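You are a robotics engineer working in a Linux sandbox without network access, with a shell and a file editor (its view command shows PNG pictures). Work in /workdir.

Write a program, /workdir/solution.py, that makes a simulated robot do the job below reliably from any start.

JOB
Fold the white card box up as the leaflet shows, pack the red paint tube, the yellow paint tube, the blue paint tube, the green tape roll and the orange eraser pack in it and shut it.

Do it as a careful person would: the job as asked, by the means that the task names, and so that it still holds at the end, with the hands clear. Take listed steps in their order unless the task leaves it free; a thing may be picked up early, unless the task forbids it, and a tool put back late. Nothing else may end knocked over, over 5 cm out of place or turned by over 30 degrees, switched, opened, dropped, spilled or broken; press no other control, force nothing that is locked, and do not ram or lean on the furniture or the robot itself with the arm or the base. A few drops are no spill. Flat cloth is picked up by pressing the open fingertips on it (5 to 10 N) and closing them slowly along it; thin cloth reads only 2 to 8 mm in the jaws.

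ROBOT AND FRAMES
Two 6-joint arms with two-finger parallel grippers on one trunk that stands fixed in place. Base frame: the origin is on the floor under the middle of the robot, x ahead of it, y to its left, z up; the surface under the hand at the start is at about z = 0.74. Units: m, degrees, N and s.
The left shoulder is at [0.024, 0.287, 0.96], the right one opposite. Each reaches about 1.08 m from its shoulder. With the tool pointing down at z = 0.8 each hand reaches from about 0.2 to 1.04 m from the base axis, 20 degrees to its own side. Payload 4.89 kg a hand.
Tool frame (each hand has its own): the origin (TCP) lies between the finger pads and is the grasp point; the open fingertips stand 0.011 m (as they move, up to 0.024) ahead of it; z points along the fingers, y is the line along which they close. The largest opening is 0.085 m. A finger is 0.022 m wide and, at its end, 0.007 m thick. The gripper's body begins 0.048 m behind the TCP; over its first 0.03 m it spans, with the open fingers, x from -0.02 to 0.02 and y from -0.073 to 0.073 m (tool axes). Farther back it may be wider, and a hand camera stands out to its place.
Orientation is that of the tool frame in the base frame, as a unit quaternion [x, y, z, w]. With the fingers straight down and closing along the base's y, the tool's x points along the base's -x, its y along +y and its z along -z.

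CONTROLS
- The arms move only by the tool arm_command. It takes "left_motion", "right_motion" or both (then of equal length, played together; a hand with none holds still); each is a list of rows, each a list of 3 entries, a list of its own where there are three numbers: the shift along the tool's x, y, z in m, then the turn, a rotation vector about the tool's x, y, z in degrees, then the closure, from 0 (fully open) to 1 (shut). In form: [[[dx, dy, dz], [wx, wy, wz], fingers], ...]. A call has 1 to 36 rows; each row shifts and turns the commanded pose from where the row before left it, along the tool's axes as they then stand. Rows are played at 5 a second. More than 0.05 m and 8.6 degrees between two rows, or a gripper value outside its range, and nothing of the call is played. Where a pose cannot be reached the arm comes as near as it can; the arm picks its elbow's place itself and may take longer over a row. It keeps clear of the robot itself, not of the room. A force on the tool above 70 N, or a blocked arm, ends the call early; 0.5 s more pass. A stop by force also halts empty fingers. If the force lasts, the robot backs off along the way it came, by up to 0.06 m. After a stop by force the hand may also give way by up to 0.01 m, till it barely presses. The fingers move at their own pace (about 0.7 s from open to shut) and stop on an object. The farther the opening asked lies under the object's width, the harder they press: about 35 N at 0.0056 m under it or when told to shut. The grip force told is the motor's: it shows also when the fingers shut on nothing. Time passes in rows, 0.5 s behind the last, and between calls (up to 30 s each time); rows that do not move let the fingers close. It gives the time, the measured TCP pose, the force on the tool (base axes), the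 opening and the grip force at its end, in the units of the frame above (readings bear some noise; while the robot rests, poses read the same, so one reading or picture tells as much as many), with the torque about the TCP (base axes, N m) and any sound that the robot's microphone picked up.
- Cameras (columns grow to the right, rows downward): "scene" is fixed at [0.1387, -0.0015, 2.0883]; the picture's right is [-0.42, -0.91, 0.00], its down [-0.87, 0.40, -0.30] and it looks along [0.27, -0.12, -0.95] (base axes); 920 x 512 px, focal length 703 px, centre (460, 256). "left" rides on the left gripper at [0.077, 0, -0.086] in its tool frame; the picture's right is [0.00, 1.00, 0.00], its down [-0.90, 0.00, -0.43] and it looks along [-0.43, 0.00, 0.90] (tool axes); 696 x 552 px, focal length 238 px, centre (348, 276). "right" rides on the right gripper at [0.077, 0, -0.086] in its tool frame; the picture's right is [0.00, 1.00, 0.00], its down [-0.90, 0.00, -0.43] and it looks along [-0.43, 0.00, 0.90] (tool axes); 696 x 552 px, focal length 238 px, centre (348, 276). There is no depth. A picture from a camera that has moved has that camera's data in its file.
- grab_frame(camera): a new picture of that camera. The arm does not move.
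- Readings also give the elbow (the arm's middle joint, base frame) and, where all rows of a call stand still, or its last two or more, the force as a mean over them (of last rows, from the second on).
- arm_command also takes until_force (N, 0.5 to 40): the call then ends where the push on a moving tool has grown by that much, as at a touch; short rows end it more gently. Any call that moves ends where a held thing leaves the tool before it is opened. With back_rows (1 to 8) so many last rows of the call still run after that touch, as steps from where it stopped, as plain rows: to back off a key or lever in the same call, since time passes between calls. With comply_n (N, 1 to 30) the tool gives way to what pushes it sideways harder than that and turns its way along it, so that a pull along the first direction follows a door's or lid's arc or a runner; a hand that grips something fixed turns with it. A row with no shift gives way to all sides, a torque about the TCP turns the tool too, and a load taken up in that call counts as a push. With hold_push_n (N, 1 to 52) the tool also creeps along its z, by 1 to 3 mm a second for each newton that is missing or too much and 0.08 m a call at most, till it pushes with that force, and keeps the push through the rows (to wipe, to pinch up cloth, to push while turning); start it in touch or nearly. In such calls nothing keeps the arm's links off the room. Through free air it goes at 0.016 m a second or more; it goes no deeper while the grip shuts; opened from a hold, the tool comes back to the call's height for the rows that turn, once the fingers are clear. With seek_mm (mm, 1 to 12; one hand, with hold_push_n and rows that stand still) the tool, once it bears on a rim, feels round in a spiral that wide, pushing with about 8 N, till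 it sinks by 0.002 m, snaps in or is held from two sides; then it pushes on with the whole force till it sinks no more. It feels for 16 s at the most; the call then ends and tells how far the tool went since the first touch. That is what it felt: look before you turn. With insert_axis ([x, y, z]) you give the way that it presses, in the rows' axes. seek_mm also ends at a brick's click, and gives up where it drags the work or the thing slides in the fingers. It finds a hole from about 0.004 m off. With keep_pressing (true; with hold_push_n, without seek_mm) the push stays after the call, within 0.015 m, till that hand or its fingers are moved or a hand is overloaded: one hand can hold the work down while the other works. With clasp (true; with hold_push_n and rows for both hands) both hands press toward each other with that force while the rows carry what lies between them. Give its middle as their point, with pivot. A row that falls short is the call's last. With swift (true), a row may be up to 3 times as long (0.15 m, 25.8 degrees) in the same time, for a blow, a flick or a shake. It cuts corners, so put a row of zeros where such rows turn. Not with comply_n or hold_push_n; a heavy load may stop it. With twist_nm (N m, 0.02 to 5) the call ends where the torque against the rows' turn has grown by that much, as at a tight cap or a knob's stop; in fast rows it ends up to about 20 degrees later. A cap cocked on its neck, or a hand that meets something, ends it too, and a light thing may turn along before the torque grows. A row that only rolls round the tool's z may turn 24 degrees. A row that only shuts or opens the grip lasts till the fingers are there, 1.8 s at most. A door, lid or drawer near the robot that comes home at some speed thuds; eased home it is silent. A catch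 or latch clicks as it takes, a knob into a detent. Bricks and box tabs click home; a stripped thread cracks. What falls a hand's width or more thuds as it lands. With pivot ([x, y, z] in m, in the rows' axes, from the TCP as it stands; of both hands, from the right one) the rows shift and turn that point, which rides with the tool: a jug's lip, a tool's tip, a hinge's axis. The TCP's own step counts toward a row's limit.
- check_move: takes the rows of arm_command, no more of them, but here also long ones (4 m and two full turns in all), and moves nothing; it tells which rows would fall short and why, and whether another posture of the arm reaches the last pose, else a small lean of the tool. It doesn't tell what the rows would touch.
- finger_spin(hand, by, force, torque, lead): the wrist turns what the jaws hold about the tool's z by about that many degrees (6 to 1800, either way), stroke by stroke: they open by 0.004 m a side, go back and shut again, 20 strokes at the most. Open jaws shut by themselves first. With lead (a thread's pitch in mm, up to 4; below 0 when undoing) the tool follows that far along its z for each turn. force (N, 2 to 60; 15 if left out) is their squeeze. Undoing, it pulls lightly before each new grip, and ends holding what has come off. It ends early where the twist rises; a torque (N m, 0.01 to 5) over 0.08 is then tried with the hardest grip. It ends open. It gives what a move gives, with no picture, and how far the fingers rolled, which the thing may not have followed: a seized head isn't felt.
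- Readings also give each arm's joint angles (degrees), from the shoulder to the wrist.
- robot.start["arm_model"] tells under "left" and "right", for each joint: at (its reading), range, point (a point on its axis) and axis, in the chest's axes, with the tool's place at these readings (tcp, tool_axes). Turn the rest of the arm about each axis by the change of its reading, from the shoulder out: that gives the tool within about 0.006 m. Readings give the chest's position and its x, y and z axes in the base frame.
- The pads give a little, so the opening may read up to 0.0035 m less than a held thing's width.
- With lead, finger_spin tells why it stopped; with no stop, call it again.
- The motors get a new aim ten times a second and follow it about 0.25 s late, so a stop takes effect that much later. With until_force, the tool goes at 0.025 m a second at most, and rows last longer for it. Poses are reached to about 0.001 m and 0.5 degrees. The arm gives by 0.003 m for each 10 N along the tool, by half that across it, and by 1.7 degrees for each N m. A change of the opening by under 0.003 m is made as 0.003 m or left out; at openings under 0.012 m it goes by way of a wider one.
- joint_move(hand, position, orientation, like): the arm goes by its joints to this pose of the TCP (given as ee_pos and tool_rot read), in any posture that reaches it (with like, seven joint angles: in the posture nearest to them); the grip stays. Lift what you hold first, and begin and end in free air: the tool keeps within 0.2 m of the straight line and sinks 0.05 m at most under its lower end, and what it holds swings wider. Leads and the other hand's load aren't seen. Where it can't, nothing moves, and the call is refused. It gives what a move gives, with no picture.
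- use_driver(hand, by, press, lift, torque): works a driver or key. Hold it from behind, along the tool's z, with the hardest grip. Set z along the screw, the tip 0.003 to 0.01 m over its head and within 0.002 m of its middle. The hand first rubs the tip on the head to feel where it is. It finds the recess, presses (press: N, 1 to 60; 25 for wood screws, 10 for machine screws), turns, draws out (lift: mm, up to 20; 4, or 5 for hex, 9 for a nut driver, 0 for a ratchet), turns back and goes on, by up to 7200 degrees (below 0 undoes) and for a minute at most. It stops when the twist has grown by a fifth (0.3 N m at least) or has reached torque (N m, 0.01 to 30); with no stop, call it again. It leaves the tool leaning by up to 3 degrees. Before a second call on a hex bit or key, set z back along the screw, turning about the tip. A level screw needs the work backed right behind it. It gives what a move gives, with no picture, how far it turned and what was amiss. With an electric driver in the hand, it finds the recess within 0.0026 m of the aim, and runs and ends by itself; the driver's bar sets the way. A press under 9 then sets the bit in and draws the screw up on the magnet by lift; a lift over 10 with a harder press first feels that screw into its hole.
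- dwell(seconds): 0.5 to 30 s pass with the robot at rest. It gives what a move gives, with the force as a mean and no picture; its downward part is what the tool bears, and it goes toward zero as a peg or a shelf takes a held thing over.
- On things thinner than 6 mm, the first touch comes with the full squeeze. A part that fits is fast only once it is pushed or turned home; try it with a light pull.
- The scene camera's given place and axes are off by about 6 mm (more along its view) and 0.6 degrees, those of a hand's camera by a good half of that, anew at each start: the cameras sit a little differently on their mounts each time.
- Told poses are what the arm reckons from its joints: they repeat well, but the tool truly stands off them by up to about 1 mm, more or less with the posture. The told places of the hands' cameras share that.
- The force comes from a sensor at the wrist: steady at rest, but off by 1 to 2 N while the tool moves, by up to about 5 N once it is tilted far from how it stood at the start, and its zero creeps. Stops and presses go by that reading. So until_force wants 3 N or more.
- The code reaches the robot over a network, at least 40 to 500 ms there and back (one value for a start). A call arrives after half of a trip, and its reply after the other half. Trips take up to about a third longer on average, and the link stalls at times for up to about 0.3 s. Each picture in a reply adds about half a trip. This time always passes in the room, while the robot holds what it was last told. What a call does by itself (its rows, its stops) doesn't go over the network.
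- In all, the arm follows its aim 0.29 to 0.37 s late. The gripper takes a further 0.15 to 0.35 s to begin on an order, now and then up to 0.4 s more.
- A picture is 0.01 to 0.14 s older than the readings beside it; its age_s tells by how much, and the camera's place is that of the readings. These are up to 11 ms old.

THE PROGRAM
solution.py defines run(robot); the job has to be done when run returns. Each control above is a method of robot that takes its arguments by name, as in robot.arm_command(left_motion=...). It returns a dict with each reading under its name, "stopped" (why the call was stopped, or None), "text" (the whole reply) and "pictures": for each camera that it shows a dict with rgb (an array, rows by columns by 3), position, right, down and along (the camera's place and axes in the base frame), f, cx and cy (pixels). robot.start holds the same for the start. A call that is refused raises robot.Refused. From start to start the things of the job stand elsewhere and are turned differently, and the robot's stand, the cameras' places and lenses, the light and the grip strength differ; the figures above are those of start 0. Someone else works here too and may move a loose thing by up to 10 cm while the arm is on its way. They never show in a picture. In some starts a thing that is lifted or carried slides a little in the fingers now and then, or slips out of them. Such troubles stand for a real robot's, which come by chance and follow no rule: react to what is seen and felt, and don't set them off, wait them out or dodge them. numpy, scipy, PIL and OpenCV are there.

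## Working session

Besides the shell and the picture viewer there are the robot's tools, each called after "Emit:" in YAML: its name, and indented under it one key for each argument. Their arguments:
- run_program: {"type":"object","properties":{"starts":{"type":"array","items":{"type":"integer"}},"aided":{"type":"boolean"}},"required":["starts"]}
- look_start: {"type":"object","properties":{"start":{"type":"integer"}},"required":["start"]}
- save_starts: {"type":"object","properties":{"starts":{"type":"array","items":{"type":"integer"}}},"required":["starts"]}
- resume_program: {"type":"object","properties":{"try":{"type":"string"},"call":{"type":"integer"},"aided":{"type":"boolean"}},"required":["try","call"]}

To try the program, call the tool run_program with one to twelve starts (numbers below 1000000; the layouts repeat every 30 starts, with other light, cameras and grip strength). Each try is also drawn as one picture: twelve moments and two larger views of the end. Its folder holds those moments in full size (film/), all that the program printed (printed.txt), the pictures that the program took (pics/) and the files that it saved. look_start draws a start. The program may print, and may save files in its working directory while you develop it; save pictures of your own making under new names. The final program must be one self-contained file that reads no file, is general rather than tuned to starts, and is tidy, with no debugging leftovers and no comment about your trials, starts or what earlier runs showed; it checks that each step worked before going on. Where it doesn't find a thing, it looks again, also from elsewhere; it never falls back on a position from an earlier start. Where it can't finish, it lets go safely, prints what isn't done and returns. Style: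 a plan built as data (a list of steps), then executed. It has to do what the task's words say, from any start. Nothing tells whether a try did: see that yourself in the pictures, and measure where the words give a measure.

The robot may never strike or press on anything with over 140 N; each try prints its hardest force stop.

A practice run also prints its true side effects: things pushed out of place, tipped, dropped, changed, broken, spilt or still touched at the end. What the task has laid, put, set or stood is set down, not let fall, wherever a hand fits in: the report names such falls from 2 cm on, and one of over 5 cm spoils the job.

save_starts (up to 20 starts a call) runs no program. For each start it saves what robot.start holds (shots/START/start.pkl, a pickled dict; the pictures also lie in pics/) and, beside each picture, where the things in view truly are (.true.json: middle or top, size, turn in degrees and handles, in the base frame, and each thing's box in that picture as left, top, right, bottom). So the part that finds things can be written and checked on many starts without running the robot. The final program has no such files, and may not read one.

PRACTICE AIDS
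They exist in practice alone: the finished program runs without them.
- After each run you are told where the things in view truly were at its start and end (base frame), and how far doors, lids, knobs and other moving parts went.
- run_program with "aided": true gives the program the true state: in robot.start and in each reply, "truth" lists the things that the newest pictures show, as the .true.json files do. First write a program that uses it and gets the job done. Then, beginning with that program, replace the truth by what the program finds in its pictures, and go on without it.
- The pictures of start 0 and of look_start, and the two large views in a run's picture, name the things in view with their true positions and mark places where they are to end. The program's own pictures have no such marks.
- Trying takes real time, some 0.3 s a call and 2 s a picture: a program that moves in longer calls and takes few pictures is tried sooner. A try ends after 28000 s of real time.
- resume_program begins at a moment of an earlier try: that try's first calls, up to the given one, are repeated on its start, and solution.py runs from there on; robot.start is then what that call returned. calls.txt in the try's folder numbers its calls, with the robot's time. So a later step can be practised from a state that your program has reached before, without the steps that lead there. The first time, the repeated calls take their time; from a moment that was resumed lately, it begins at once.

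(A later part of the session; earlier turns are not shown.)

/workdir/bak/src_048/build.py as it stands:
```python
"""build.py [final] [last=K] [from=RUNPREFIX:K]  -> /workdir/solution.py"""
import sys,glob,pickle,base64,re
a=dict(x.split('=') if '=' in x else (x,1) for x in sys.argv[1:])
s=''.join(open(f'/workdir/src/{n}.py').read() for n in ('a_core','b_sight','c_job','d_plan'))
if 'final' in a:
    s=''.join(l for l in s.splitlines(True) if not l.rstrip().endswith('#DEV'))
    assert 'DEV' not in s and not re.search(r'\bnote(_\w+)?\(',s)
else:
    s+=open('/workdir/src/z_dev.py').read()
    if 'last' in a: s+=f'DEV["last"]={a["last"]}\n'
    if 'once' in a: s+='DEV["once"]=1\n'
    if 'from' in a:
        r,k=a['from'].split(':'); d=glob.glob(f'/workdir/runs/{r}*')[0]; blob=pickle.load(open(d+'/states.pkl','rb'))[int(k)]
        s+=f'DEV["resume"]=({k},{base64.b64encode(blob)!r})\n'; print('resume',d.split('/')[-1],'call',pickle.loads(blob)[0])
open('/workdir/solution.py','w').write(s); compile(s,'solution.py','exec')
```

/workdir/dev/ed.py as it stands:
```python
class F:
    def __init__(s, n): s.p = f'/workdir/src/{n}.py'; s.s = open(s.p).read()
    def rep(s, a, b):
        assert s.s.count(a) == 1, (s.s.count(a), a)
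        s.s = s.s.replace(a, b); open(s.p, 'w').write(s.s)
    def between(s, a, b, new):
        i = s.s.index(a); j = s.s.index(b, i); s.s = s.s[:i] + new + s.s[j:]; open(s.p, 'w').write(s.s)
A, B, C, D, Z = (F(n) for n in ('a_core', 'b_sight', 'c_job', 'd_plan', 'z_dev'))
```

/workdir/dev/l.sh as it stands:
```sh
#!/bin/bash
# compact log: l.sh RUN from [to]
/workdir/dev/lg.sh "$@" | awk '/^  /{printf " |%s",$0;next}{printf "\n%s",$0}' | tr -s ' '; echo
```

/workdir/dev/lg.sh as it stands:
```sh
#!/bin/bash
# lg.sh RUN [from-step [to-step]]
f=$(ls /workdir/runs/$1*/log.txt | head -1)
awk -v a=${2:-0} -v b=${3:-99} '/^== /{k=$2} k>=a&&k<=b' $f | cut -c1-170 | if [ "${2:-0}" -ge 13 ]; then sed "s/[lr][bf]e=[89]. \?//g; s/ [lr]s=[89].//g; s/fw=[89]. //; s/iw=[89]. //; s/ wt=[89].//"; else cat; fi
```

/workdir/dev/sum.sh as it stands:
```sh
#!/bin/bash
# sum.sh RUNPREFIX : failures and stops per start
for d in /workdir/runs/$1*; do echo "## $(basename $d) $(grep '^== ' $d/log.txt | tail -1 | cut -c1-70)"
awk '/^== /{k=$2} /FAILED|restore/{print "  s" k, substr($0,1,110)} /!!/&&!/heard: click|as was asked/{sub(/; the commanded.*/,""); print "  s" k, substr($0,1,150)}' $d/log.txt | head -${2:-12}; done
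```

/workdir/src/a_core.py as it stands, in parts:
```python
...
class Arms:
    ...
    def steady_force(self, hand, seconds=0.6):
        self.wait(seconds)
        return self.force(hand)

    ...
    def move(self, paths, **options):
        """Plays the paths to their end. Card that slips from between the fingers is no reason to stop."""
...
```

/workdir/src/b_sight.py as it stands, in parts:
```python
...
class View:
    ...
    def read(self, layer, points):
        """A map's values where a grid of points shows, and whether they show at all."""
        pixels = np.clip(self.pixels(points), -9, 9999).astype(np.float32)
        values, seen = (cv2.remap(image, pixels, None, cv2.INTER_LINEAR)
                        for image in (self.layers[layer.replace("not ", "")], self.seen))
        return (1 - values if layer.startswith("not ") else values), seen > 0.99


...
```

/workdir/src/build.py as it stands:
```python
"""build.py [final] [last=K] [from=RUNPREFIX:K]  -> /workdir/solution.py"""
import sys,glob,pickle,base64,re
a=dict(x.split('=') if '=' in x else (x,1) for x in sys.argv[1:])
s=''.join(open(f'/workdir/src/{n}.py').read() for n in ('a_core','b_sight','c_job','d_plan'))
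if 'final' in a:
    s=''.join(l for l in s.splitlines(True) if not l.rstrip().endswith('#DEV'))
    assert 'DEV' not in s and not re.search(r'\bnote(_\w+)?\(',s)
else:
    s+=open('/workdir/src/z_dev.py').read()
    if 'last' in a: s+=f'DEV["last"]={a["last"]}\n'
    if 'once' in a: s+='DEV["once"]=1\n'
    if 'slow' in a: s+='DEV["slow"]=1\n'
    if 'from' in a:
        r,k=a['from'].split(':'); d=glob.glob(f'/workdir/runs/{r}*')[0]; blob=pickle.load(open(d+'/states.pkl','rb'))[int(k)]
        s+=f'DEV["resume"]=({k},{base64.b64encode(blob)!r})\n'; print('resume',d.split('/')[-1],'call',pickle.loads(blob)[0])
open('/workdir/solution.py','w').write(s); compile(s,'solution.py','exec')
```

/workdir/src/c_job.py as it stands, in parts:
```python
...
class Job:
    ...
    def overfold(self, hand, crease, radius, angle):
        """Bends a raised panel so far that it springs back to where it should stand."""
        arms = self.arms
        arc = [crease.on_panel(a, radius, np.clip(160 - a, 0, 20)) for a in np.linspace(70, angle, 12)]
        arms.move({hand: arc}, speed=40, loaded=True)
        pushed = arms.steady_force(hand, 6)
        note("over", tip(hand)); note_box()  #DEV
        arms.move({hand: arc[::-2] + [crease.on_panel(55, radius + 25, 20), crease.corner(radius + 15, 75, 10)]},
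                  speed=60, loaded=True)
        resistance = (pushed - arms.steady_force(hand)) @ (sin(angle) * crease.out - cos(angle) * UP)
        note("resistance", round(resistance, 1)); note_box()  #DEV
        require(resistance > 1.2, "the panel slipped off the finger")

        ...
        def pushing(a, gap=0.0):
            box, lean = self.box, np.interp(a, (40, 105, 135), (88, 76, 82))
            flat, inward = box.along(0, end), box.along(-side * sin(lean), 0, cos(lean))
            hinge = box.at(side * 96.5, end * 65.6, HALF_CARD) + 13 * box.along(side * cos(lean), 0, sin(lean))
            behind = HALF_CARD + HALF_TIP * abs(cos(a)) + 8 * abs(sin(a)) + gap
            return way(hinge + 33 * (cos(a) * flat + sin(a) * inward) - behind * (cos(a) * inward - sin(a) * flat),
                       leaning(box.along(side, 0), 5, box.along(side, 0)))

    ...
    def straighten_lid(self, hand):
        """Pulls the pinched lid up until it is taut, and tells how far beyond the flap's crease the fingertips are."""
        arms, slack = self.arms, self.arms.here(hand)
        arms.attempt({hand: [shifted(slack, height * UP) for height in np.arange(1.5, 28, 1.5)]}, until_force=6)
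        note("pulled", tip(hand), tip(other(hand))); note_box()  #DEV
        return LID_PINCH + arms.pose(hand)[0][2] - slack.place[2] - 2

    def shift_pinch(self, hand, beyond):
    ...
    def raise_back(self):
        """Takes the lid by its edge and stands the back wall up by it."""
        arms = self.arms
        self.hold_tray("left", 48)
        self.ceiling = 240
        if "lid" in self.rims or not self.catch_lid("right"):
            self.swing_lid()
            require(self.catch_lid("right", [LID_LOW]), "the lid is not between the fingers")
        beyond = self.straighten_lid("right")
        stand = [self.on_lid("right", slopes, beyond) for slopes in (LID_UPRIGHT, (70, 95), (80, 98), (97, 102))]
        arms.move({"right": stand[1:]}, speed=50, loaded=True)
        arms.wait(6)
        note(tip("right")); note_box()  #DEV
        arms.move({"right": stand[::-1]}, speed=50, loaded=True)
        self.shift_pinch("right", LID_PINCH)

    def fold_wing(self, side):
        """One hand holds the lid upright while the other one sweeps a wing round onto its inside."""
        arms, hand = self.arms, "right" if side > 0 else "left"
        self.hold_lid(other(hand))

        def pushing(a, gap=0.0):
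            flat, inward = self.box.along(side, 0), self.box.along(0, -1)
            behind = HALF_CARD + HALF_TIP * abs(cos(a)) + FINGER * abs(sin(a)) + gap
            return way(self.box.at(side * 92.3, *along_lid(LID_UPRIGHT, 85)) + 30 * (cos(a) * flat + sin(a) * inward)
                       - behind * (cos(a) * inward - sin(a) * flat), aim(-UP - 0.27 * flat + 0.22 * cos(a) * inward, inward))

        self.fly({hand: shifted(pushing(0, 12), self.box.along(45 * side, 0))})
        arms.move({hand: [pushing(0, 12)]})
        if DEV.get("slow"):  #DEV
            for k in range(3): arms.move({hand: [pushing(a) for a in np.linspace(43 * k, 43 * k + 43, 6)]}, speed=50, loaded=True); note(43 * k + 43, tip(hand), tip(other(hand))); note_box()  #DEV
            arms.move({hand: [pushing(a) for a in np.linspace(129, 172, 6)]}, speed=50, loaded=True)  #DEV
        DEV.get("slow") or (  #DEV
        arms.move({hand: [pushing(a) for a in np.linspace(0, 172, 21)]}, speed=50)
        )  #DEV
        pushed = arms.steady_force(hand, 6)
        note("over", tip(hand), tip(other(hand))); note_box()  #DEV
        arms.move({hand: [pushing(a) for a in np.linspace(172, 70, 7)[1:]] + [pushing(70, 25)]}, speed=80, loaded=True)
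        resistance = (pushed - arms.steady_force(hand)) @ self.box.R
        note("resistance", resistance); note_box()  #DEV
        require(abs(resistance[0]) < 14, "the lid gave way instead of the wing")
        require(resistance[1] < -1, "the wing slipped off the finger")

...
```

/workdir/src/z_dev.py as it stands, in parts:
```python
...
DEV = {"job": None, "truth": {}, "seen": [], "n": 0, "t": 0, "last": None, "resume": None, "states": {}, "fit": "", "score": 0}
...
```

```bash
cd /workdir; dev/l.sh 064_start21 14 18 | cut -c1-220 | head -50
```

```text
== 14 stand the back wall and the lid up @call 294 t=629
[297] sight n90/111 eig29 bare0.00 bloat0.64 rms0.21 | true (-1.2 -1.0 -0.4) 
[300] hold left l tip(57.7 -18.4 9.0) e(0.5 0.6 11.4) F(1.1 -3.5 31.3) w0.0
[302] sight n80/111 eig22 bare0.00 bloat0.48 rms0.34 | true (-1.5 -0.8 -0.5) 
[306] feel 3.5 r tip(52.8 289.0 0.2) e(0.8 3.3 0.7) F(0.3 9.6 2.0) w0.0
[306] hinge [ 52. 113.6 1.5]
[307] first r tip(52.3 264.5 79.1) e(0.3 0.6 0.5) F(0.1 2.5 0.3) w0.0 | true (-1.5 -0.8 -0.5) bw=6 l=24 lf=4
[311] back | true (-1.5 -0.8 -0.5) bw=24 lf=1
[314] astride r tip(16.2 89.9 152.2) e(-0.7 -0.1 -0.1) F(-0.0 -0.4 -0.4) w19.2 | true (-1.5 -0.8 -0.5) bw=38 l=55 lf=2
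[315] taken r tip(16.8 90.8 153.0) e(-0.2 0.7 0.9) F(-2.3 0.3 -0.3) w3.5 22.5 | true (-1.5 -0.8 -0.5) bw=40 l=55 lf=-6
[316] !! stopped in row 10 (right hand): the force on the tool changed by as much as was asked; the commanded pose now lies on the row's line, as far along as 
[316] restore left
[317] pulled r tip(17.3 90.7 160.6) e(0.2 -0.9 -1.1) F(0.1 0.4 -3.9) w3.2 l tip(57.3 -18.0 8.9) e(0.5 1.0 11.4) F(2.0 -3.8 34.0) w0.0 | true (-1.5 0.2 -0.5) bw=54 l=38 lf=-2
[319] r tip(16.8 38.0 160.3) e(-0.3 -1.3 0.2) F(-2.7 2.2 -1.3) w3.8 | true (-1.5 0.2 -0.5) bw=74 l=36 lf=-8
[322] taken r tip(17.9 88.7 153.5) e(1.0 -1.4 1.3) F(1.1 1.4 1.1) w3.5 22.2 | true (-1.5 0.2 -0.5) bw=53 l=41 lf=-4
== 15 fold the lid's left wing @call 322 t=705
[326] 43 l tip(-124.5 81.5 126.3) e(-0.6 1.6 0.3) F(0.7 5.2 -0.1) w0.0 r tip(17.5 86.8 151.6) e(0.5 -2.7 -0.5) F(0.7 -5.4 -0.4) w3.8 | true (6.3 -18.9 3.5) bw=48 llw=12 l=39 lf=3
[327] 86 l tip(-105.5 61.5 126.5) e(-2.0 0.8 0.5) F(-4.5 3.4 1.5) w0.0 r tip(19.7 87.6 151.4) e(2.4 -2.0 -0.6) F(5.8 -3.9 -0.7) w4.8 | true (12.3 -18.9 5.5) bw=46 llw=71 l=41 lf=3
[328] 129 l tip(-85.8 58.0 125.6) e(-1.7 -0.0 -0.4) F(-3.1 -1.0 0.4) w0.0 r tip(19.4 88.9 152.2) e(2.2 -0.9 0.1) F(5.1 -0.5 -0.3) w3.2 | true (4.3 -14.9 0.5) tilt1 bw=46 llw=123 l=42 lf=2
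[330] over l tip(-65.6 71.6 125.5) e(-0.9 -1.0 -0.5) F(-0.4 -2.8 -0.5) w0.0 r tip(18.9 89.9 152.4) e(1.8 -0.1 0.3) F(2.2 1.4 -0.1) w3.2 | true (1.4 -9.9 -0.5) tilt1 bw=47 llw=167 l=43
[332] resistance [-2.1 -3. -0.8] | true (0.4 -11.8 -0.5) bw=47 llw=99 l=42
== 16 fold the lid's right wing @call 332 t=732
[336] taken l tip(-17.1 89.4 151.5) e(-0.1 -0.7 -0.7) F(1.5 -2.4 0.0) w2.9 21.9 | true (0.4 -10.8 -0.5) bw=48 llw=99 l=42
[340] 43 r tip(124.0 80.9 126.6) e(0.2 0.8 0.6) F(-0.2 4.3 -1.5) w0.0 l tip(-17.5 87.5 150.9) e(-0.6 -2.2 -1.2) F(2.0 -4.5 0.2) w4.5 | true (-7.7 -17.8 -4.5) tilt1 bw=47 llw=99 l=41 lf=3 rlw=13
[341] 86 r tip(104.9 61.5 126.3) e(1.6 0.6 0.3) F(4.9 2.3 0.4) w0.0 l tip(-20.0 88.4 150.8) e(-2.8 -1.4 -1.2) F(-3.6 -2.9 0.2) w5.1 | true (-13.7 -13.7 -5.5) bw=47 llw=99 l=42 lf=3 rlw=69
[342] 129 r tip(85.2 57.5 125.7) e(1.1 -0.8 -0.3) F(4.6 -0.1 -0.2) w0.0 l tip(-19.2 90.2 151.6) e(-2.1 0.3 -0.5) F(-3.0 0.1 0.2) w3.2 | true (-4.6 -11.8 -0.5) bw=47 llw=99 l=41 lf=2 rlw=119
[344] over r tip(65.0 71.3 125.3) e(0.5 -1.4 -0.7) F(2.4 -2.3 0.1) w0.0 l tip(-19.0 91.1 152.0) e(-2.0 0.9 -0.1) F(-1.2 1.9 0.1) w3.2 | true (-1.6 -7.8 0.5) bw=48 llw=99 l=42 rlw=162
[346] resistance [ 2.6 -1.7 0.9] | true (-0.6 -8.8 0.5) bw=48 llw=99 l=42 rlw=96
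== 17 fold the lid's flap @call 346 t=769
[351] hold right r tip(-8.8 -18.1 8.7) e(-0.3 0.7 11.2) F(1.6 -5.7 30.0) w0.0
[353] taken l tip(-17.7 90.6 179.5) e(-0.7 0.5 0.4) F(0.0 0.6 -0.2) w2.9 22.4 | true (-0.6 -8.8 0.5) bw=50 l=40
[355] twist l tip(-16.6 148.0 146.8) e(0.2 -2.0 -2.7) F(2.3 -10.8 -5.5) w3.5 | true (-0.6 -6.8 -0.5) bw=44 llw=99 l=13 lf=104
[356] released | true (-0.6 -6.8 -0.5) bw=38 lf=60
```

```bash
cd /workdir/dev; python3 - <<'E'
from ed import *
C.rep("np.arange(1.5, 28, 1.5)]}, until_force=6)","np.arange(1.5, 28, 1.5)]}, until_force=10)")
C.rep("slack.place[2] - 2\n","slack.place[2]\n")
C.rep("(80, 98), (97, 102))]","(80, 98), (100, 103))]")
import re
s=open('../src/c_job.py').read()
a=s.index('        if DEV.get("slow"):'); b=s.index('        pushed = arms.steady_force(hand, 6)',a)
s=s[:a]+'        arms.move({hand: [pushing(a) for a in np.linspace(0, 172, 21)]}, speed=50)\n'+s[b:]
open('../src/c_job.py','w').write(s)
E
cd ..; python3 src/build.py
```

```text
(no output)
```

Emit:
run_program:
  starts: [0,10,16,2,24,29]
  aided: true

```text
start 0: the program ran to its end; ended at 1110 s after 567 calls; force stops 0; side effects: none; picture: runs/065_start0/film.png
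truly, at the start (base frame, m): white card box middle [0.572, -0.122, 0.741], turned 109.0 degrees; red paint tube middle [0.416, 0.236, 0.75], turned -162.0 degrees; white card box inside top [0.571, -0.122, 0.743], turned 109.0 degrees; yellow paint tube middle [0.447, 0.063, 0.75], turned 28.0 degrees; blue paint tube middle [0.575, 0.137, 0.75], turned -98.0 degrees; green tape roll middle [0.605, -0.315, 0.749], turned -80.0 degrees; orange eraser pack middle [0.457, -0.37, 0.749], turned 137.0 degrees; leather washer middle [0.535, 0.312, 0.758], turned 90.0 degrees; brass post bar middle [0.592, 0.312, 0.778], turned -90.0 degrees; leather washer middle [0.485, 0.312, 0.758], turned 90.0 degrees; white card box right front ear middle [0.622, 0.022, 0.741], turned to -0.0 degrees (shut 90.0, open 0.0); white card box right side middle [0.533, -0.009, 0.741], turned to 0.0 degrees (shut 90.0, open 0.0); fittings board middle [0.495, 0.312, 0.749], turned -90.0 degrees; brass thumb nut middle [0.435, 0.312, 0.754], turned 90.0 degrees; brass thumb nut middle [0.385, 0.312, 0.754], turned 90.0 degrees; white card box right back ear middle [0.447, -0.04, 0.741], turned to 0.0 degrees (shut 90.0, open 0.0)
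truly, at the end (base frame, m): white card box middle [0.424, -0.072, 0.741], turned -89.0 degrees; red paint tube middle [0.428, -0.005, 0.753], turned -178.0 degrees; white card box inside top [0.426, -0.072, 0.743], turned -89.0 degrees; yellow paint tube middle [0.424, -0.043, 0.753], turned 1.0 degrees; blue paint tube middle [0.426, -0.134, 0.753], turned 2.0 degrees; green tape roll middle [0.462, -0.086, 0.752], turned 16.0 degrees; orange eraser pack middle [0.402, -0.095, 0.752], turned -89.0 degrees; white card box lid middle [0.431, -0.072, 0.785], turned to 93.7 degrees (shut 90.0, open 0.0); white card box right lid wing middle [0.43, -0.162, 0.769], turned to 96.6 degrees (shut 90.0, open 0.0); white card box right back ear middle [0.491, -0.142, 0.764], turned to 89.4 degrees (shut 90.0, open 0.0); white card box right side middle [0.426, -0.169, 0.764], turned to 89.4 degrees (shut 90.0, open 0.0); white card box back wall middle [0.494, -0.071, 0.764], turned to 87.3 degrees (shut 90.0, open 0.0); white card box wall top middle [0.358, -0.073, 0.787], turned to 90.3 degrees (shut 90.0, open 0.0); white card box lid flap middle [0.366, -0.073, 0.766], turned to 85.9 degrees (shut 90.0, open 0.0); white card box inner wall middle [0.362, -0.073, 0.764], turned to 88.8 degrees (shut 90.0, open 0.0); white card box front wall middle [0.355, -0.073, 0.764], turned to 89.3 degrees (shut 90.0, open 0.0)
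truly, parts that move: white card box right front ear turns from 90 (shut) to 0 (open) degrees: -0 at the start, -43 to 152.7 on the way, 89.6 at the end; white card box right side turns from 90 (shut) to 0 (open) degrees: 0 at the start, 0 to 150.2 on the way, 89.4 at the end; white card box right back ear turns from 90 (shut) to 0 (open) degrees: 0 at the start, -42.9 to 159.2 on the way, 89.4 at the end; white card box left side turns from 90 (shut) to 0 (open) degrees: 0 at the start, 0 to 150.2 on the way, 89.4 at the end; white card box left back ear turns from 90 (shut) to 0 (open) degrees: 0 at the start, -42.9 to 157.4 on the way, 89.4 at the end; white card box back wall turns from 90 (shut) to 0 (open) degrees: -0 at the start, -0 to 89.8 on the way, 87.3 at the end; white card box front wall turns from 90 (shut) to 0 (open) degrees: -0 at the start, -0 to 92.3 on the way, 89.3 at the end; white card box wall top turns from 90 (shut) to 0 (open) degrees: -0 at the start, -0 to 96.5 on the way, 90.3 at the end
fold the lid's left wing: the wing slipped off the finger
shut the lid: the things still show
shut the lid: the things still show
shut the lid: the things still show
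shut the lid: the things still show
Not done: shut the lid; take the hands away

start 10: the program ran to its end; ended at 1008 s after 518 calls; force stops 0; side effects: none; picture: runs/065_start10/film.png
truly, at the start (base frame, m): white card box middle [0.57, 0.14, 0.741], turned -77.0 degrees; red paint tube middle [0.661, 0.314, 0.75], turned -67.0 degrees; white card box inside top [0.572, 0.14, 0.743], turned -77.0 degrees; yellow paint tube middle [0.528, 0.367, 0.75], turned -122.0 degrees; blue paint tube middle [0.759, 0.457, 0.75], turned -88.0 degrees; green tape roll middle [0.634, -0.09, 0.749], turned -26.0 degrees; orange eraser pack middle [0.503, -0.092, 0.749], turned 97.0 degrees; leather washer middle [0.635, 0.512, 0.758], turned 90.0 degrees; leather washer middle [0.585, 0.512, 0.758], turned 90.0 degrees; brass post bar middle [0.692, 0.512, 0.778], turned -90.0 degrees; fittings board middle [0.595, 0.512, 0.749], turned -90.0 degrees; brass thumb nut middle [0.535, 0.512, 0.754], turned 90.0 degrees; white card box right front ear middle [0.504, 0.004, 0.741], turned to -0.0 degrees (shut 90.0, open 0.0); white card box right side middle [0.596, 0.024, 0.741], turned to 0.0 degrees (shut 90.0, open 0.0); brass thumb nut middle [0.485, 0.512, 0.754], turned 90.0 degrees; red journal section middle [0.649, 0.655, 0.756], turned -90.0 degrees
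truly, at the end (base frame, m): white card box middle [0.477, 0.057, 0.741], turned -89.0 degrees; red paint tube middle [0.473, 0.124, 0.753], turned 0.0 degrees; white card box inside top [0.479, 0.057, 0.743], turned -89.0 degrees; yellow paint tube middle [0.479, 0.085, 0.753], turned -176.0 degrees; blue paint tube middle [0.481, -0.004, 0.753], turned -178.0 degrees; green tape roll middle [0.516, 0.043, 0.752], turned 53.0 degrees; orange eraser pack middle [0.455, 0.039, 0.752], turned 91.0 degrees; white card box lid middle [0.484, 0.058, 0.784], turned to 94.5 degrees (shut 90.0, open 0.0); white card box right lid wing middle [0.483, -0.033, 0.768], turned to 96.0 degrees (shut 90.0, open 0.0); white card box right back ear middle [0.544, -0.012, 0.763], turned to 89.4 degrees (shut 90.0, open 0.0); white card box right side middle [0.478, -0.039, 0.764], turned to 90.9 degrees (shut 90.0, open 0.0); white card box back wall middle [0.547, 0.059, 0.764], turned to 87.4 degrees (shut 90.0, open 0.0); white card box wall top middle [0.411, 0.056, 0.786], turned to 93.9 degrees (shut 90.0, open 0.0); white card box lid flap middle [0.419, 0.056, 0.764], turned to 84.4 degrees (shut 90.0, open 0.0); white card box inner wall middle [0.414, 0.056, 0.764], turned to 85.8 degrees (shut 90.0, open 0.0); white card box front wall middle [0.408, 0.056, 0.764], turned to 89.4 degrees (shut 90.0, open 0.0)
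truly, parts that move: white card box right front ear turns from 90 (shut) to 0 (open) degrees: -0 at the start, -45.1 to 152.1 on the way, 89.6 at the end; white card box right side turns from 90 (shut) to 0 (open) degrees: 0 at the start, 0 to 150.7 on the way, 90.9 at the end; white card box left side turns from 90 (shut) to 0 (open) degrees: 0 at the start, 0 to 151.1 on the way, 91 at the end; white card box left back ear turns from 90 (shut) to 0 (open) degrees: 0 at the start, -46.4 to 161.3 on the way, 89.4 at the end; white card box left front ear turns from 90 (shut) to 0 (open) degrees: -0 at the start, -46.5 to 154.1 on the way, 89.6 at the end; white card box back wall turns from 90 (shut) to 0 (open) degrees: -0 at the start, -0 to 90.7 on the way, 87.4 at the end; white card box left lid wing turns from 90 (shut) to 0 (open) degrees: -0 at the start, -0 to 167.1 on the way, 98.1 at the end; white card box front wall turns from 90 (shut) to 0 (open) degrees: -0 at the start, -0 to 91.9 on the way, 89.4 at the end
pack the blue paint tube: the blue paint tube is not where it was
shut the lid: the things still show
shut the lid: the things still show
shut the lid: the box is not where it was
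shut the lid: the things still show
Not done: shut the lid; take the hands away

start 16: the program ran to its end; ended at 1028 s after 525 calls; force stops 0; side effects: none; picture: runs/065_start16/film.png
truly, at the start (base frame, m): white card box middle [0.634, -0.046, 0.741], turned -93.0 degrees; red paint tube middle [0.549, 0.343, 0.75], turned -160.0 degrees; white card box inside top [0.635, -0.046, 0.743], turned -93.0 degrees; yellow paint tube middle [0.885, 0.196, 0.75], turned -75.0 degrees; blue paint tube middle [0.661, 0.305, 0.75], turned 25.0 degrees; green tape roll middle [0.517, -0.244, 0.749], turned 149.0 degrees; orange eraser pack middle [0.614, -0.27, 0.749], turned -161.0 degrees; leather washer middle [0.635, 0.412, 0.758], turned 90.0 degrees; brass thumb nut middle [0.585, 0.412, 0.754], turned 90.0 degrees; leather washer middle [0.685, 0.412, 0.758], turned 90.0 degrees; fittings board middle [0.645, 0.412, 0.749], turned -90.0 degrees; brass thumb nut middle [0.535, 0.412, 0.754], turned 90.0 degrees; brass post bar middle [0.742, 0.412, 0.778], turned -90.0 degrees; white card box right back ear middle [0.719, -0.169, 0.741], turned to 0.0 degrees (shut 90.0, open 0.0); white card box right side middle [0.628, -0.165, 0.741], turned to 0.0 degrees (shut 90.0, open 0.0); purple journal section middle [0.611, 0.555, 0.756], turned -90.0 degrees
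truly, at the end (base frame, m): white card box middle [0.53, -0.025, 0.741], turned -89.0 degrees; red paint tube middle [0.534, 0.043, 0.753], turned -178.0 degrees; white card box inside top [0.532, -0.025, 0.743], turned -89.0 degrees; yellow paint tube middle [0.529, 0.003, 0.753], turned 0.0 degrees; blue paint tube middle [0.532, -0.087, 0.753], turned 1.0 degrees; green tape roll middle [0.569, -0.041, 0.752], turned -128.0 degrees; orange eraser pack middle [0.509, -0.045, 0.752], turned -91.0 degrees; white card box lid middle [0.537, -0.025, 0.785], turned to 93.9 degrees (shut 90.0, open 0.0); white card box right lid wing middle [0.536, -0.115, 0.768], turned to 96.1 degrees (shut 90.0, open 0.0); white card box right back ear middle [0.597, -0.095, 0.764], turned to 89.4 degrees (shut 90.0, open 0.0); white card box right side middle [0.532, -0.122, 0.764], turned to 89.9 degrees (shut 90.0, open 0.0); white card box back wall middle [0.6, -0.024, 0.764], turned to 87.3 degrees (shut 90.0, open 0.0); white card box wall top middle [0.464, -0.026, 0.786], turned to 94.1 degrees (shut 90.0, open 0.0); white card box lid flap middle [0.473, -0.026, 0.766], turned to 85.5 degrees (shut 90.0, open 0.0); white card box inner wall middle [0.468, -0.026, 0.764], turned to 85.2 degrees (shut 90.0, open 0.0); white card box front wall middle [0.461, -0.026, 0.764], turned to 89.4 degrees (shut 90.0, open 0.0)
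truly, parts that move: white card box right back ear turns from 90 (shut) to 0 (open) degrees: 0 at the start, -40.5 to 158.2 on the way, 89.4 at the end; white card box right side turns from 90 (shut) to 0 (open) degrees: 0 at the start, 0 to 149.6 on the way, 89.9 at the end; white card box right front ear turns from 90 (shut) to 0 (open) degrees: -0 at the start, -40.5 to 153.9 on the way, 89.6 at the end; white card box front wall turns from 90 (shut) to 0 (open) degrees: -0 at the start, -0 to 92.3 on the way, 89.4 at the end; white card box wall top turns from 90 (shut) to 0 (open) degrees: -0 at the start, -0 to 97.7 on the way, 94.1 at the end; white card box back wall turns from 90 (shut) to 0 (open) degrees: -0 at the start, -0 to 89.5 on the way, 87.3 at the end; white card box left side turns from 90 (shut) to 0 (open) degrees: 0 at the start, 0 to 149.1 on the way, 89.8 at the end; white card box inner wall turns from 90 (shut) to 0 (open) degrees: 0 at the start, -1.2 to 101.8 on the way, 85.2 at the end
stand the back wall and the lid up: the lid is not between the fingers
shut the lid: the things still show
shut the lid: the things still show
shut the lid: the things still show
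shut the lid: the things still show
Not done: shut the lid; take the hands away

start 2: the program ran to its end; ended at 1140 s after 586 calls; force stops 0; side effects: none; picture: runs/065_start2/film.png
truly, at the start (base frame, m): white card box middle [0.464, -0.031, 0.741], turned -91.0 degrees; red paint tube middle [0.433, 0.267, 0.75], turned 66.0 degrees; white card box inside top [0.466, -0.031, 0.743], turned -91.0 degrees; yellow paint tube middle [0.529, 0.318, 0.75], turned 41.0 degrees; blue paint tube middle [0.577, 0.186, 0.75], turned -179.0 degrees; green tape roll middle [0.514, -0.241, 0.749], turned -71.0 degrees; orange eraser pack middle [0.422, -0.273, 0.749], turned 29.0 degrees; brass post bar middle [0.592, 0.412, 0.778], turned -90.0 degrees; leather washer middle [0.535, 0.412, 0.758], turned 90.0 degrees; leather washer middle [0.485, 0.412, 0.758], turned 90.0 degrees; pink journal section middle [0.637, 0.555, 0.756], turned -90.0 degrees; fittings board middle [0.495, 0.412, 0.749], turned -90.0 degrees; red journal section middle [0.549, 0.555, 0.756], turned -90.0 degrees; white card box right back ear middle [0.553, -0.152, 0.741], turned to 0.0 degrees (shut 90.0, open 0.0); brass thumb nut middle [0.435, 0.412, 0.754], turned 90.0 degrees; white card box right side middle [0.462, -0.15, 0.741], turned to 0.0 degrees (shut 90.0, open 0.0)
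truly, at the end (base frame, m): white card box middle [0.447, -0.019, 0.741], turned -91.0 degrees; red paint tube middle [0.446, 0.049, 0.753], turned -1.0 degrees; white card box inside top [0.449, -0.019, 0.743], turned -91.0 degrees; yellow paint tube middle [0.446, 0.01, 0.753], turned -2.0 degrees; green tape roll middle [0.485, -0.033, 0.752], turned 14.0 degrees; white card box lid middle [0.454, -0.019, 0.784], turned to 94.5 degrees (shut 90.0, open 0.0); white card box right lid wing middle [0.451, -0.108, 0.768], turned to 100.1 degrees (shut 90.0, open 0.0); white card box right side middle [0.446, -0.115, 0.764], turned to 91.2 degrees (shut 90.0, open 0.0); white card box back wall middle [0.517, -0.019, 0.764], turned to 87.4 degrees (shut 90.0, open 0.0); white card box wall top middle [0.381, -0.018, 0.786], turned to 91.4 degrees (shut 90.0, open 0.0); white card box lid flap middle [0.389, -0.018, 0.764], turned to 83.5 degrees (shut 90.0, open 0.0); white card box inner wall middle [0.385, -0.018, 0.764], turned to 89.1 degrees (shut 90.0, open 0.0); white card box front wall middle [0.378, -0.018, 0.764], turned to 89.4 degrees (shut 90.0, open 0.0); white card box left back ear middle [0.514, 0.051, 0.764], turned to 89.4 degrees (shut 90.0, open 0.0); white card box left lid wing middle [0.453, 0.071, 0.768], turned to 98.6 degrees (shut 90.0, open 0.0); white card box left side middle [0.448, 0.077, 0.764], turned to 90.7 degrees (shut 90.0, open 0.0)
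truly, parts that move: white card box right back ear turns from 90 (shut) to 0 (open) degrees: 0 at the start, -53.5 to 157.4 on the way, 89.4 at the end; white card box right side turns from 90 (shut) to 0 (open) degrees: 0 at the start, 0 to 153 on the way, 91.2 at the end; white card box right lid wing turns from 90 (shut) to 0 (open) degrees: 0 at the start, 0 to 167.4 on the way, 100.1 at the end; white card box back wall turns from 90 (shut) to 0 (open) degrees: -0 at the start, -0.2 to 90.7 on the way, 87.4 at the end; white card box front wall turns from 90 (shut) to 0 (open) degrees: -0 at the start, -0 to 92.1 on the way, 89.4 at the end; white card box wall top turns from 90 (shut) to 0 (open) degrees: -0 at the start, -0 to 98.1 on the way, 91.4 at the end; white card box left side turns from 90 (shut) to 0 (open) degrees: 0 at the start, 0 to 152 on the way, 90.7 at the end; white card box inner wall turns from 90 (shut) to 0 (open) degrees: 0 at the start, -1.3 to 108.9 on the way, 89.1 at the end
stand the back wall and the lid up: the lid is not between the fingers
fold the lid's left wing: the wing slipped off the finger
fold the lid's right wing: the wing slipped off the finger
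fold the lid's right wing: the wing slipped off the finger
The yellow paint tube shows neither in the box nor on the table.
shut the lid: the things still show
shut the lid: the box slid away from the holding hand
shut the lid: the box is not where it was
shut the lid: the things still show
Not done: shut the lid; take the hands away

start 24: the program ran to its end; ended at 1206 s after 593 calls; force stops 0; side effects: none; picture: runs/065_start24/film.png
truly, at the start (base frame, m): white card box middle [0.639, 0.029, 0.741], turned -12.0 degrees; red paint tube middle [0.453, 0.307, 0.75], turned 36.0 degrees; white card box inside top [0.64, 0.03, 0.743], turned -12.0 degrees; yellow paint tube middle [0.503, 0.427, 0.75], turned -25.0 degrees; blue paint tube middle [0.61, 0.401, 0.75], turned -136.0 degrees; green tape roll middle [0.453, -0.136, 0.749], turned -76.0 degrees; orange eraser pack middle [0.556, -0.201, 0.749], turned 110.0 degrees; brass post bar middle [0.692, 0.512, 0.778], turned -90.0 degrees; leather washer middle [0.635, 0.512, 0.758], turned 90.0 degrees; leather washer middle [0.585, 0.512, 0.758], turned 90.0 degrees; white card box inner wall middle [0.61, -0.111, 0.741], turned to 0.0 degrees (shut 90.0, open 0.0); white card box wall top middle [0.615, -0.086, 0.741], turned to -0.0 degrees (shut 90.0, open 0.0); white card box lid flap middle [0.693, 0.283, 0.741], turned to 0.0 degrees (shut 90.0, open 0.0); fittings board middle [0.595, 0.512, 0.749], turned -90.0 degrees; white card box front wall middle [0.62, -0.061, 0.741], turned to -0.0 degrees (shut 90.0, open 0.0); brass thumb nut middle [0.535, 0.512, 0.754], turned 90.0 degrees
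truly, at the end (base frame, m): white card box middle [0.46, 0.09, 0.741], turned -91.0 degrees; red paint tube middle [0.461, 0.154, 0.753], turned 0.0 degrees; white card box inside top [0.462, 0.09, 0.743], turned -91.0 degrees; yellow paint tube middle [0.458, 0.118, 0.753], turned -2.0 degrees; blue paint tube middle [0.465, 0.029, 0.753], turned 179.0 degrees; green tape roll middle [0.499, 0.074, 0.752], turned -1.0 degrees; orange eraser pack middle [0.438, 0.074, 0.752], turned -91.0 degrees; white card box lid middle [0.466, 0.09, 0.791], turned to 87.6 degrees (shut 90.0, open 0.0); white card box back wall middle [0.53, 0.089, 0.764], turned to 88.7 degrees (shut 90.0, open 0.0); white card box left back ear middle [0.527, 0.16, 0.764], turned to 89.5 degrees (shut 90.0, open 0.0); white card box right lid wing middle [0.462, -0.019, 0.794], turned to -12.0 degrees (shut 90.0, open 0.0); white card box left lid wing middle [0.463, 0.181, 0.774], turned to 92.6 degrees (shut 90.0, open 0.0); white card box wall top middle [0.394, 0.091, 0.786], turned to 93.0 degrees (shut 90.0, open 0.0); white card box right back ear middle [0.525, 0.018, 0.764], turned to 90.5 degrees (shut 90.0, open 0.0); white card box lid flap middle [0.402, 0.09, 0.776], turned to 91.4 degrees (shut 90.0, open 0.0); white card box left side middle [0.461, 0.186, 0.764], turned to 89.6 degrees (shut 90.0, open 0.0)
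truly, parts that move: white card box inner wall turns from 90 (shut) to 0 (open) degrees: 0 at the start, -1 to 108.6 on the way, 86.1 at the end; white card box wall top turns from 90 (shut) to 0 (open) degrees: -0 at the start, -0 to 98.3 on the way, 93 at the end; white card box lid flap turns from 90 (shut) to 0 (open) degrees: 0 at the start, -5.3 to 102.6 on the way, 91.4 at the end; white card box front wall turns from 90 (shut) to 0 (open) degrees: -0 at the start, -0 to 92.4 on the way, 89.3 at the end; white card box left lid wing turns from 90 (shut) to 0 (open) degrees: 0 at the start, 0 to 158.5 on the way, 92.6 at the end; white card box left back ear turns from 90 (shut) to 0 (open) degrees: 0 at the start, -39.8 to 161.1 on the way, 89.5 at the end; white card box lid turns from 90 (shut) to 0 (open) degrees: -0 at the start, -0 to 91.1 on the way, 87.6 at the end; white card box left front ear turns from 90 (shut) to 0 (open) degrees: -0 at the start, -39.9 to 154 on the way, 89.6 at the end
stand the back wall and the lid up: the lid is not between the fingers
fold the lid's left wing: the lid gave way instead of the wing
fold the lid's right wing: the lid gave way instead of the wing
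pack the red paint tube: the box is not where it was
pack the yellow paint tube: the yellow paint tube slipped out
pack the orange eraser pack: the orange eraser pack slipped out
The yellow paint tube shows neither in the box nor on the table.
shut the lid: the things still show
shut the lid: the box is not where it was
shut the lid: the box is not where it was
shut the lid: the box is not where it was
Not done: shut the lid; take the hands away

start 29: the program ran to its end; ended at 410 s after 219 calls; force stops 0; side effects: none; picture: runs/065_start29/film.png
truly, at the start (base frame, m): white card box middle [0.627, 0.048, 0.741], turned 79.0 degrees; red paint tube middle [0.396, 0.295, 0.75], turned 77.0 degrees; white card box inside top [0.626, 0.048, 0.743], turned 79.0 degrees; yellow paint tube middle [0.796, 0.211, 0.75], turned 110.0 degrees; blue paint tube middle [0.528, 0.276, 0.75], turned -81.0 degrees; green tape roll middle [0.6, -0.188, 0.749], turned -84.0 degrees; orange eraser pack middle [0.449, -0.132, 0.749], turned 84.0 degrees; white card box left side middle [0.604, -0.069, 0.741], turned to 0.0 degrees (shut 90.0, open 0.0); white card box left front ear middle [0.697, -0.087, 0.741], turned to -0.0 degrees (shut 90.0, open 0.0); white card box left back ear middle [0.515, -0.051, 0.741], turned to 0.0 degrees (shut 90.0, open 0.0); leather washer middle [0.535, 0.412, 0.758], turned 90.0 degrees; leather washer middle [0.585, 0.412, 0.758], turned 90.0 degrees; white card box right back ear middle [0.561, 0.182, 0.741], turned to 0.0 degrees (shut 90.0, open 0.0); brass post bar middle [0.642, 0.412, 0.778], turned -90.0 degrees; white card box right lid wing middle [0.471, 0.19, 0.741], turned to 0.0 degrees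 (shut 90.0, open 0.0); brass thumb nut middle [0.485, 0.412, 0.754], turned 90.0 degrees
truly, at the end (base frame, m): white card box middle [0.567, 0.049, 0.742], turned 79.0 degrees; red paint tube middle [0.396, 0.295, 0.75], turned 77.0 degrees; white card box inside top [0.566, 0.049, 0.743], turned 79.0 degrees; yellow paint tube middle [0.786, 0.225, 0.75], turned 110.0 degrees; blue paint tube middle [0.528, 0.276, 0.75], turned -81.0 degrees; green tape roll middle [0.623, -0.264, 0.749], turned -85.0 degrees; orange eraser pack middle [0.449, -0.255, 0.749], turned 84.0 degrees; white card box right back ear middle [0.519, 0.135, 0.768], turned to 93.4 degrees (shut 90.0, open 0.0); white card box right side middle [0.587, 0.147, 0.764], turned to 81.0 degrees (shut 90.0, open 0.0); white card box right front ear middle [0.647, 0.106, 0.768], turned to 88.8 degrees (shut 90.0, open 0.0); white card box back wall middle [0.477, 0.067, 0.742], turned to 0.0 degrees (shut 90.0, open 0.0); white card box left front ear middle [0.618, -0.035, 0.768], turned to 89.9 degrees (shut 90.0, open 0.0); white card box left back ear middle [0.49, -0.012, 0.768], turned to 94.7 degrees (shut 90.0, open 0.0); white card box front wall middle [0.657, 0.03, 0.742], turned to 0.1 degrees (shut 90.0, open 0.0); white card box left side middle [0.548, -0.049, 0.764], turned to 81.1 degrees (shut 90.0, open 0.0); white card box wall top middle [0.683, 0.025, 0.742], turned to 5.7 degrees (shut 90.0, open 0.0)
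truly, parts that move: white card box left side turns from 90 (shut) to 0 (open) degrees: 0 at the start, 0 to 150 on the way, 81.1 at the end; white card box left front ear turns from 90 (shut) to 0 (open) degrees: -0 at the start, -42.4 to 154.2 on the way, 89.9 at the end; white card box left back ear turns from 90 (shut) to 0 (open) degrees: 0 at the start, -42.3 to 162.3 on the way, 94.7 at the end; white card box right back ear turns from 90 (shut) to 0 (open) degrees: 0 at the start, -41 to 159.8 on the way, 93.4 at the end; white card box right lid wing turns from 90 (shut) to 0 (open) degrees: 0 at the start, 0 to 0 on the way, 0 at the end; white card box front wall turns from 90 (shut) to 0 (open) degrees: -0 at the start, -0 to 13.3 on the way, 0.1 at the end; white card box back wall turns from 90 (shut) to 0 (open) degrees: -0 at the start, -0 to 0.1 on the way, 0 at the end; white card box wall top turns from 90 (shut) to 0 (open) degrees: -0 at the start, -0 to 16.4 on the way, 5.7 at the end
fold and lock the front wall: the tabs did not click into their slots
fold and lock the front wall: the box is not where it was
fold and lock the front wall: the box is not where it was
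fold and lock the front wall: the box is not where it was
Not done: fold and lock the front wall; clear the way for the lid; square the tray up; stand the back wall and the lid up; fold the lid's left wing; fold the lid's right wing; fold the lid's flap; pack the red paint tube; pack the yellow paint tube; pack the blue paint tube; pack the green tape roll; pack the orange eraser pack; check that all five things are in the box; shut the lid; take the hands away
```

```bash
cd /workdir; dev/sum.sh 065
```

```text
## 065_start0 == 24 shut the lid @call 446 t=864
  s11 [190] !! stopped in row 3 (left hand): the held thing left the tool
  s11 [190] restore right
  s14 [237] restore left
  s15 [250] FAILED the wing slipped off the finger
  s15 [268] restore left
  s24 [475] FAILED the things still show
  s24 [505] FAILED the things still show
  s24 [535] FAILED the things still show
  s24 [565] FAILED the things still show
## 065_start10 == 24 shut the lid @call 414 t=795
  s11 [180] !! stopped in row 19 (right hand): the held thing left the tool
  s11 [180] restore left
  s14 [231] restore left
  s20 [319] FAILED the blue paint tube is not where it was
  s24 [443] FAILED the things still show
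  s24 [473] FAILED the things still show
  s24 [486] FAILED the box is not where it was
  s24 [516] FAILED the things still show
## 065_start16 == 24 shut the lid @call 403 t=779
  s14 [189] FAILED the lid is not between the fingers
  s14 [222] restore left
  s24 [424] !! stopped in row 5 (right hand): the held thing left the tool
  s24 [433] FAILED the things still show
  s24 [463] FAILED the things still show
  s24 [493] FAILED the things still show
  s24 [523] FAILED the things still show
## 065_start2 == 24 shut the lid @call 505 t=984
  s14 [199] FAILED the lid is not between the fingers
  s14 [218] restore left
  s15 [231] FAILED the wing slipped off the finger
  s15 [249] restore left
  s16 [270] FAILED the wing slipped off the finger
  s16 [288] restore right
  s16 [298] FAILED the wing slipped off the finger
  s16 [316] restore right
  s24 [533] FAILED the things still show
  s24 [546] FAILED the box slid away from the holding hand
  s24 [554] FAILED the box is not where it was
  s24 [584] FAILED the things still show
## 065_start24 == 24 shut the lid @call 537 t=1097
  s14 [189] FAILED the lid is not between the fingers
  s14 [208] restore left
  s15 [221] FAILED the lid gave way instead of the wing
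  s15 [243] restore left
  s16 [264] FAILED the lid gave way instead of the wing
  s16 [286] restore right
  s18 [328] FAILED the box is not where it was
  s19 [376] !! stopped in row 4 (left hand): the held thing left the tool
  s19 [376] FAILED the yellow paint tube slipped out
  s22 [479] !! stopped in row 15 (right hand): the held thing left the tool
  s22 [479] FAILED the orange eraser pack slipped out
  s24 [557] !! stopped in row 5 (right hand): the held thing left the tool
## 065_start29 == 11 fold and lock the front wall @call 163 t=310
  s11 [197] FAILED the tabs did not click into their slots
  s11 [207] FAILED the box is not where it was
  s11 [212] FAILED the box is not where it was
  s11 [217] FAILED the box is not where it was
```

```bash
cd /workdir
grep -h "tape \| shut " runs/065_start{0,10,16,2}/log.txt | grep -v == | head -12 | tr '\n' ';'; echo; dev/l.sh 065_start24 14 16 | cut -c1-200 | grep -v "sight\|hold \|hinge\|restore"
```

```text
[475] shut 1.0 1.0;[475] shut 1.0 1.0;[475] tape 1.0 0.01720394;[505] shut 1.0 1.0;[505] shut 1.0 1.0;[505] tape 1.0 0.017138341;[535] shut 1.0 1.0;[535] shut 1.0 1.0;[535] tape 1.0 0.017148409;[565] shut 1.0 1.0;[565] shut 1.0 1.0;[565] tape 1.0 0.01725471;

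== 14 stand the back wall and the lid up @call 168 t=373
[180] feel 3.5 r tip(52.1 289.4 1.3) e(0.1 3.7 1.8) F(-2.0 10.1 -1.1) w0.0
[181] first r tip(53.0 268.2 83.0) e(1.1 3.5 4.4) F(-0.1 8.7 2.9) w0.0 | true (-0.2 -0.0 -0.4) bw=5 lf=5
[185] back | true (-0.2 -0.0 -0.4) bw=24 lf=1
[188] astride r tip(17.0 89.9 152.1) e(-0.0 -0.1 -0.1) F(-0.3 0.0 -0.4) w19.5 | true (-0.2 -0.0 -0.4) bw=24 l=13
[189] taken r tip(17.1 90.0 151.7) e(0.1 0.0 -0.5) F(-0.6 0.4 -0.5) w0.0 17.5 | true (-0.2 -0.0 -0.4) bw=24 l=13
[189] FAILED the lid is not between the fingers
[202] astride r tip(17.2 90.0 153.1) e(0.3 -0.0 0.8) F(-0.4 0.8 -0.5) w20.1 | true (0.4 -0.5 -0.2) bw=24
[203] taken r tip(17.2 89.5 152.6) e(0.2 -0.5 0.3) F(-0.3 0.3 -0.3) w0.0 16.8 | true (0.4 -0.5 -0.2) bw=24
[206] astride r tip(16.9 90.2 151.9) e(-0.2 0.1 -0.3) F(-0.9 0.8 -0.7) w19.1 | true (0.4 -0.5 -0.2) l=56 lf=1
[207] taken r tip(16.9 90.1 152.4) e(0.1 -0.0 0.2) F(0.1 1.9 0.2) w3.6 17.0 | true (0.4 -0.5 -0.2) l=56 lf=-5
[208] !! stopped in row 13 (right hand): the force on the tool changed by as much as was asked; the commanded pose now lies on the row's line, as far along as 
[209] pulled r tip(17.1 89.8 163.3) e(0.3 -0.3 -2.6) F(0.7 0.5 -6.7) w3.3 l tip(51.5 -22.4 8.2) e(0.5 1.0 10.7) F(1.7 -5.1 35.4) w0.0 | true (0.4 -0.5 -0.2) bw=59 l=32 lf=-1
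[211] r tip(17.2 33.7 162.9) e(0.2 -0.1 -1.6) F(-1.5 3.6 -6.5) w3.6 | true (0.4 -0.5 -0.2) bw=85 l=24 lf=-5
[214] taken r tip(17.0 91.0 152.6) e(-0.0 0.9 0.5) F(2.0 1.0 -0.6) w3.3 16.0 | true (0.4 -0.5 -0.2) l=35 lf=-1
== 15 fold the lid's left wing @call 214 t=482
[219] over l tip(-71.0 71.4 129.8) e(-7.5 -1.3 3.5) F(-28.1 -8.1 9.0) w0.0 r tip(26.4 95.2 149.8) e(9.0 5.0 -2.1) F(26.5 7.5 -0.2) w12.9 | true (44.4 9.4 23.8) tilt3 bw=44 llw=2 l=54 lf=1
[221] resistance [-28. -7.4 7.5] | true (9.4 -7.5 -0.2) tilt1 bw=49 l=40 lf=1
[221] FAILED the lid gave way instead of the wing
[241] astride r tip(17.5 90.7 151.6) e(0.5 0.6 -0.6) F(-0.7 0.4 -0.5) w20.1 | true (4.8 4.4 -0.8) bw=53 l=38
[242] taken r tip(16.8 90.4 152.8) e(-0.2 0.2 0.7) F(-0.5 2.0 0.2) w3.6 16.6 | true (4.8 4.4 -0.8) bw=57 l=36 lf=-4
[243] !! stopped in row 10 (right hand): the force on the tool changed by as much as was asked; the commanded pose now lies on the row's line, as far along as 
[244] pulled r tip(16.9 89.9 157.1) e(0.1 -1.1 -2.3) F(0.0 0.3 -6.9) w3.3 l tip(8.4 -18.0 8.2) e(0.3 1.0 10.7) F(-0.2 -4.8 34.5) w0.0 | true (4.8 4.4 -0.8) bw=68 l=23 lf=-1
[246] taken r tip(17.2 90.2 153.1) e(0.2 0.2 0.9) F(-1.3 2.3 1.5) w3.6 16.9 | true (4.8 4.4 -0.8) bw=58 l=35 lf=-4
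[251] over l tip(-66.2 71.5 126.1) e(-1.7 -1.1 0.1) F(-3.3 -3.2 1.7) w0.0 r tip(18.4 91.4 152.3) e(1.4 1.4 0.2) F(2.8 2.3 -0.9) w3.3 | true (7.7 -4.6 -0.8) tilt1 bw=51 llw=158 l=39 
[253] resistance [-3.5 -2.6 0.5] | true (6.7 -6.6 0.2) tilt1 bw=52 llw=94 l=38
== 16 fold the lid's right wing @call 253 t=571
[257] taken l tip(-17.1 90.1 152.8) e(-0.2 0.2 0.6) F(0.1 0.5 2.0) w3.3 16.6 | true (6.7 -6.6 0.2) tilt1 bw=52 llw=94 l=38
[262] over r tip(70.9 71.9 129.4) e(7.3 -0.9 3.1) F(27.3 -6.0 4.8) w0.0 l tip(-26.4 93.5 151.5) e(-9.2 3.3 -0.5) F(-27.2 6.4 1.6) w12.9 | true (-48.1 11.2 -23.8) tilt2 bw=47 llw=94 l=51 lf=1 rlw=2
[264] resistance [27.6 -6.4 5.4] | true (-13.4 -9.3 0.2) tilt1 bw=49 llw=94 l=41 lf=1
[264] FAILED the lid gave way instead of the wing
[284] astride l tip(-16.9 90.0 151.9) e(0.2 -0.1 -0.3) F(-0.5 -0.1 1.8) w19.1 | true (0.3 -0.0 0.1) llw=94 l=38
[285] taken l tip(-16.4 91.0 152.2) e(0.6 0.8 0.1) F(-0.1 1.0 2.7) w3.3 16.4 | true (0.3 -0.0 0.1) llw=94 l=38 lf=-2
[286] !! stopped in row 8 (left hand): the force on the tool changed by as much as was asked; the commanded pose now lies on the row's line, as far along as th 
[287] pulled l tip(-16.5 90.1 155.4) e(0.0 -0.7 -1.2) F(-1.5 -0.1 -2.2) w3.3 r tip(-9.3 -17.4 8.4) e(-0.9 1.2 10.9) F(-1.2 -1.6 29.3) w0.0 | true (0.3 -0.0 0.1) bw=62 l=28
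[289] taken l tip(-16.8 90.1 152.2) e(-0.0 -0.1 -0.0) F(-0.8 1.3 2.0) w3.3 16.6 | true (0.3 -0.0 0.1) llw=94 l=35 lf=-1
[294] over r tip(66.9 72.4 127.6) e(2.9 -0.3 1.5) F(11.2 -0.5 2.0) w0.0 l tip(-20.4 91.2 151.6) e(-3.4 1.1 -0.5) F(-11.2 1.3 1.4) w13.5 | true (-55.8 20.9 -24.9) bw=51 llw=93 l=48 lf=1 rlw=2
[296] resistance [11.2 -1.2 2. ] | true (-23.7 -10.0 0.1) tilt1 bw=48 llw=93 l=41 lf=1
```

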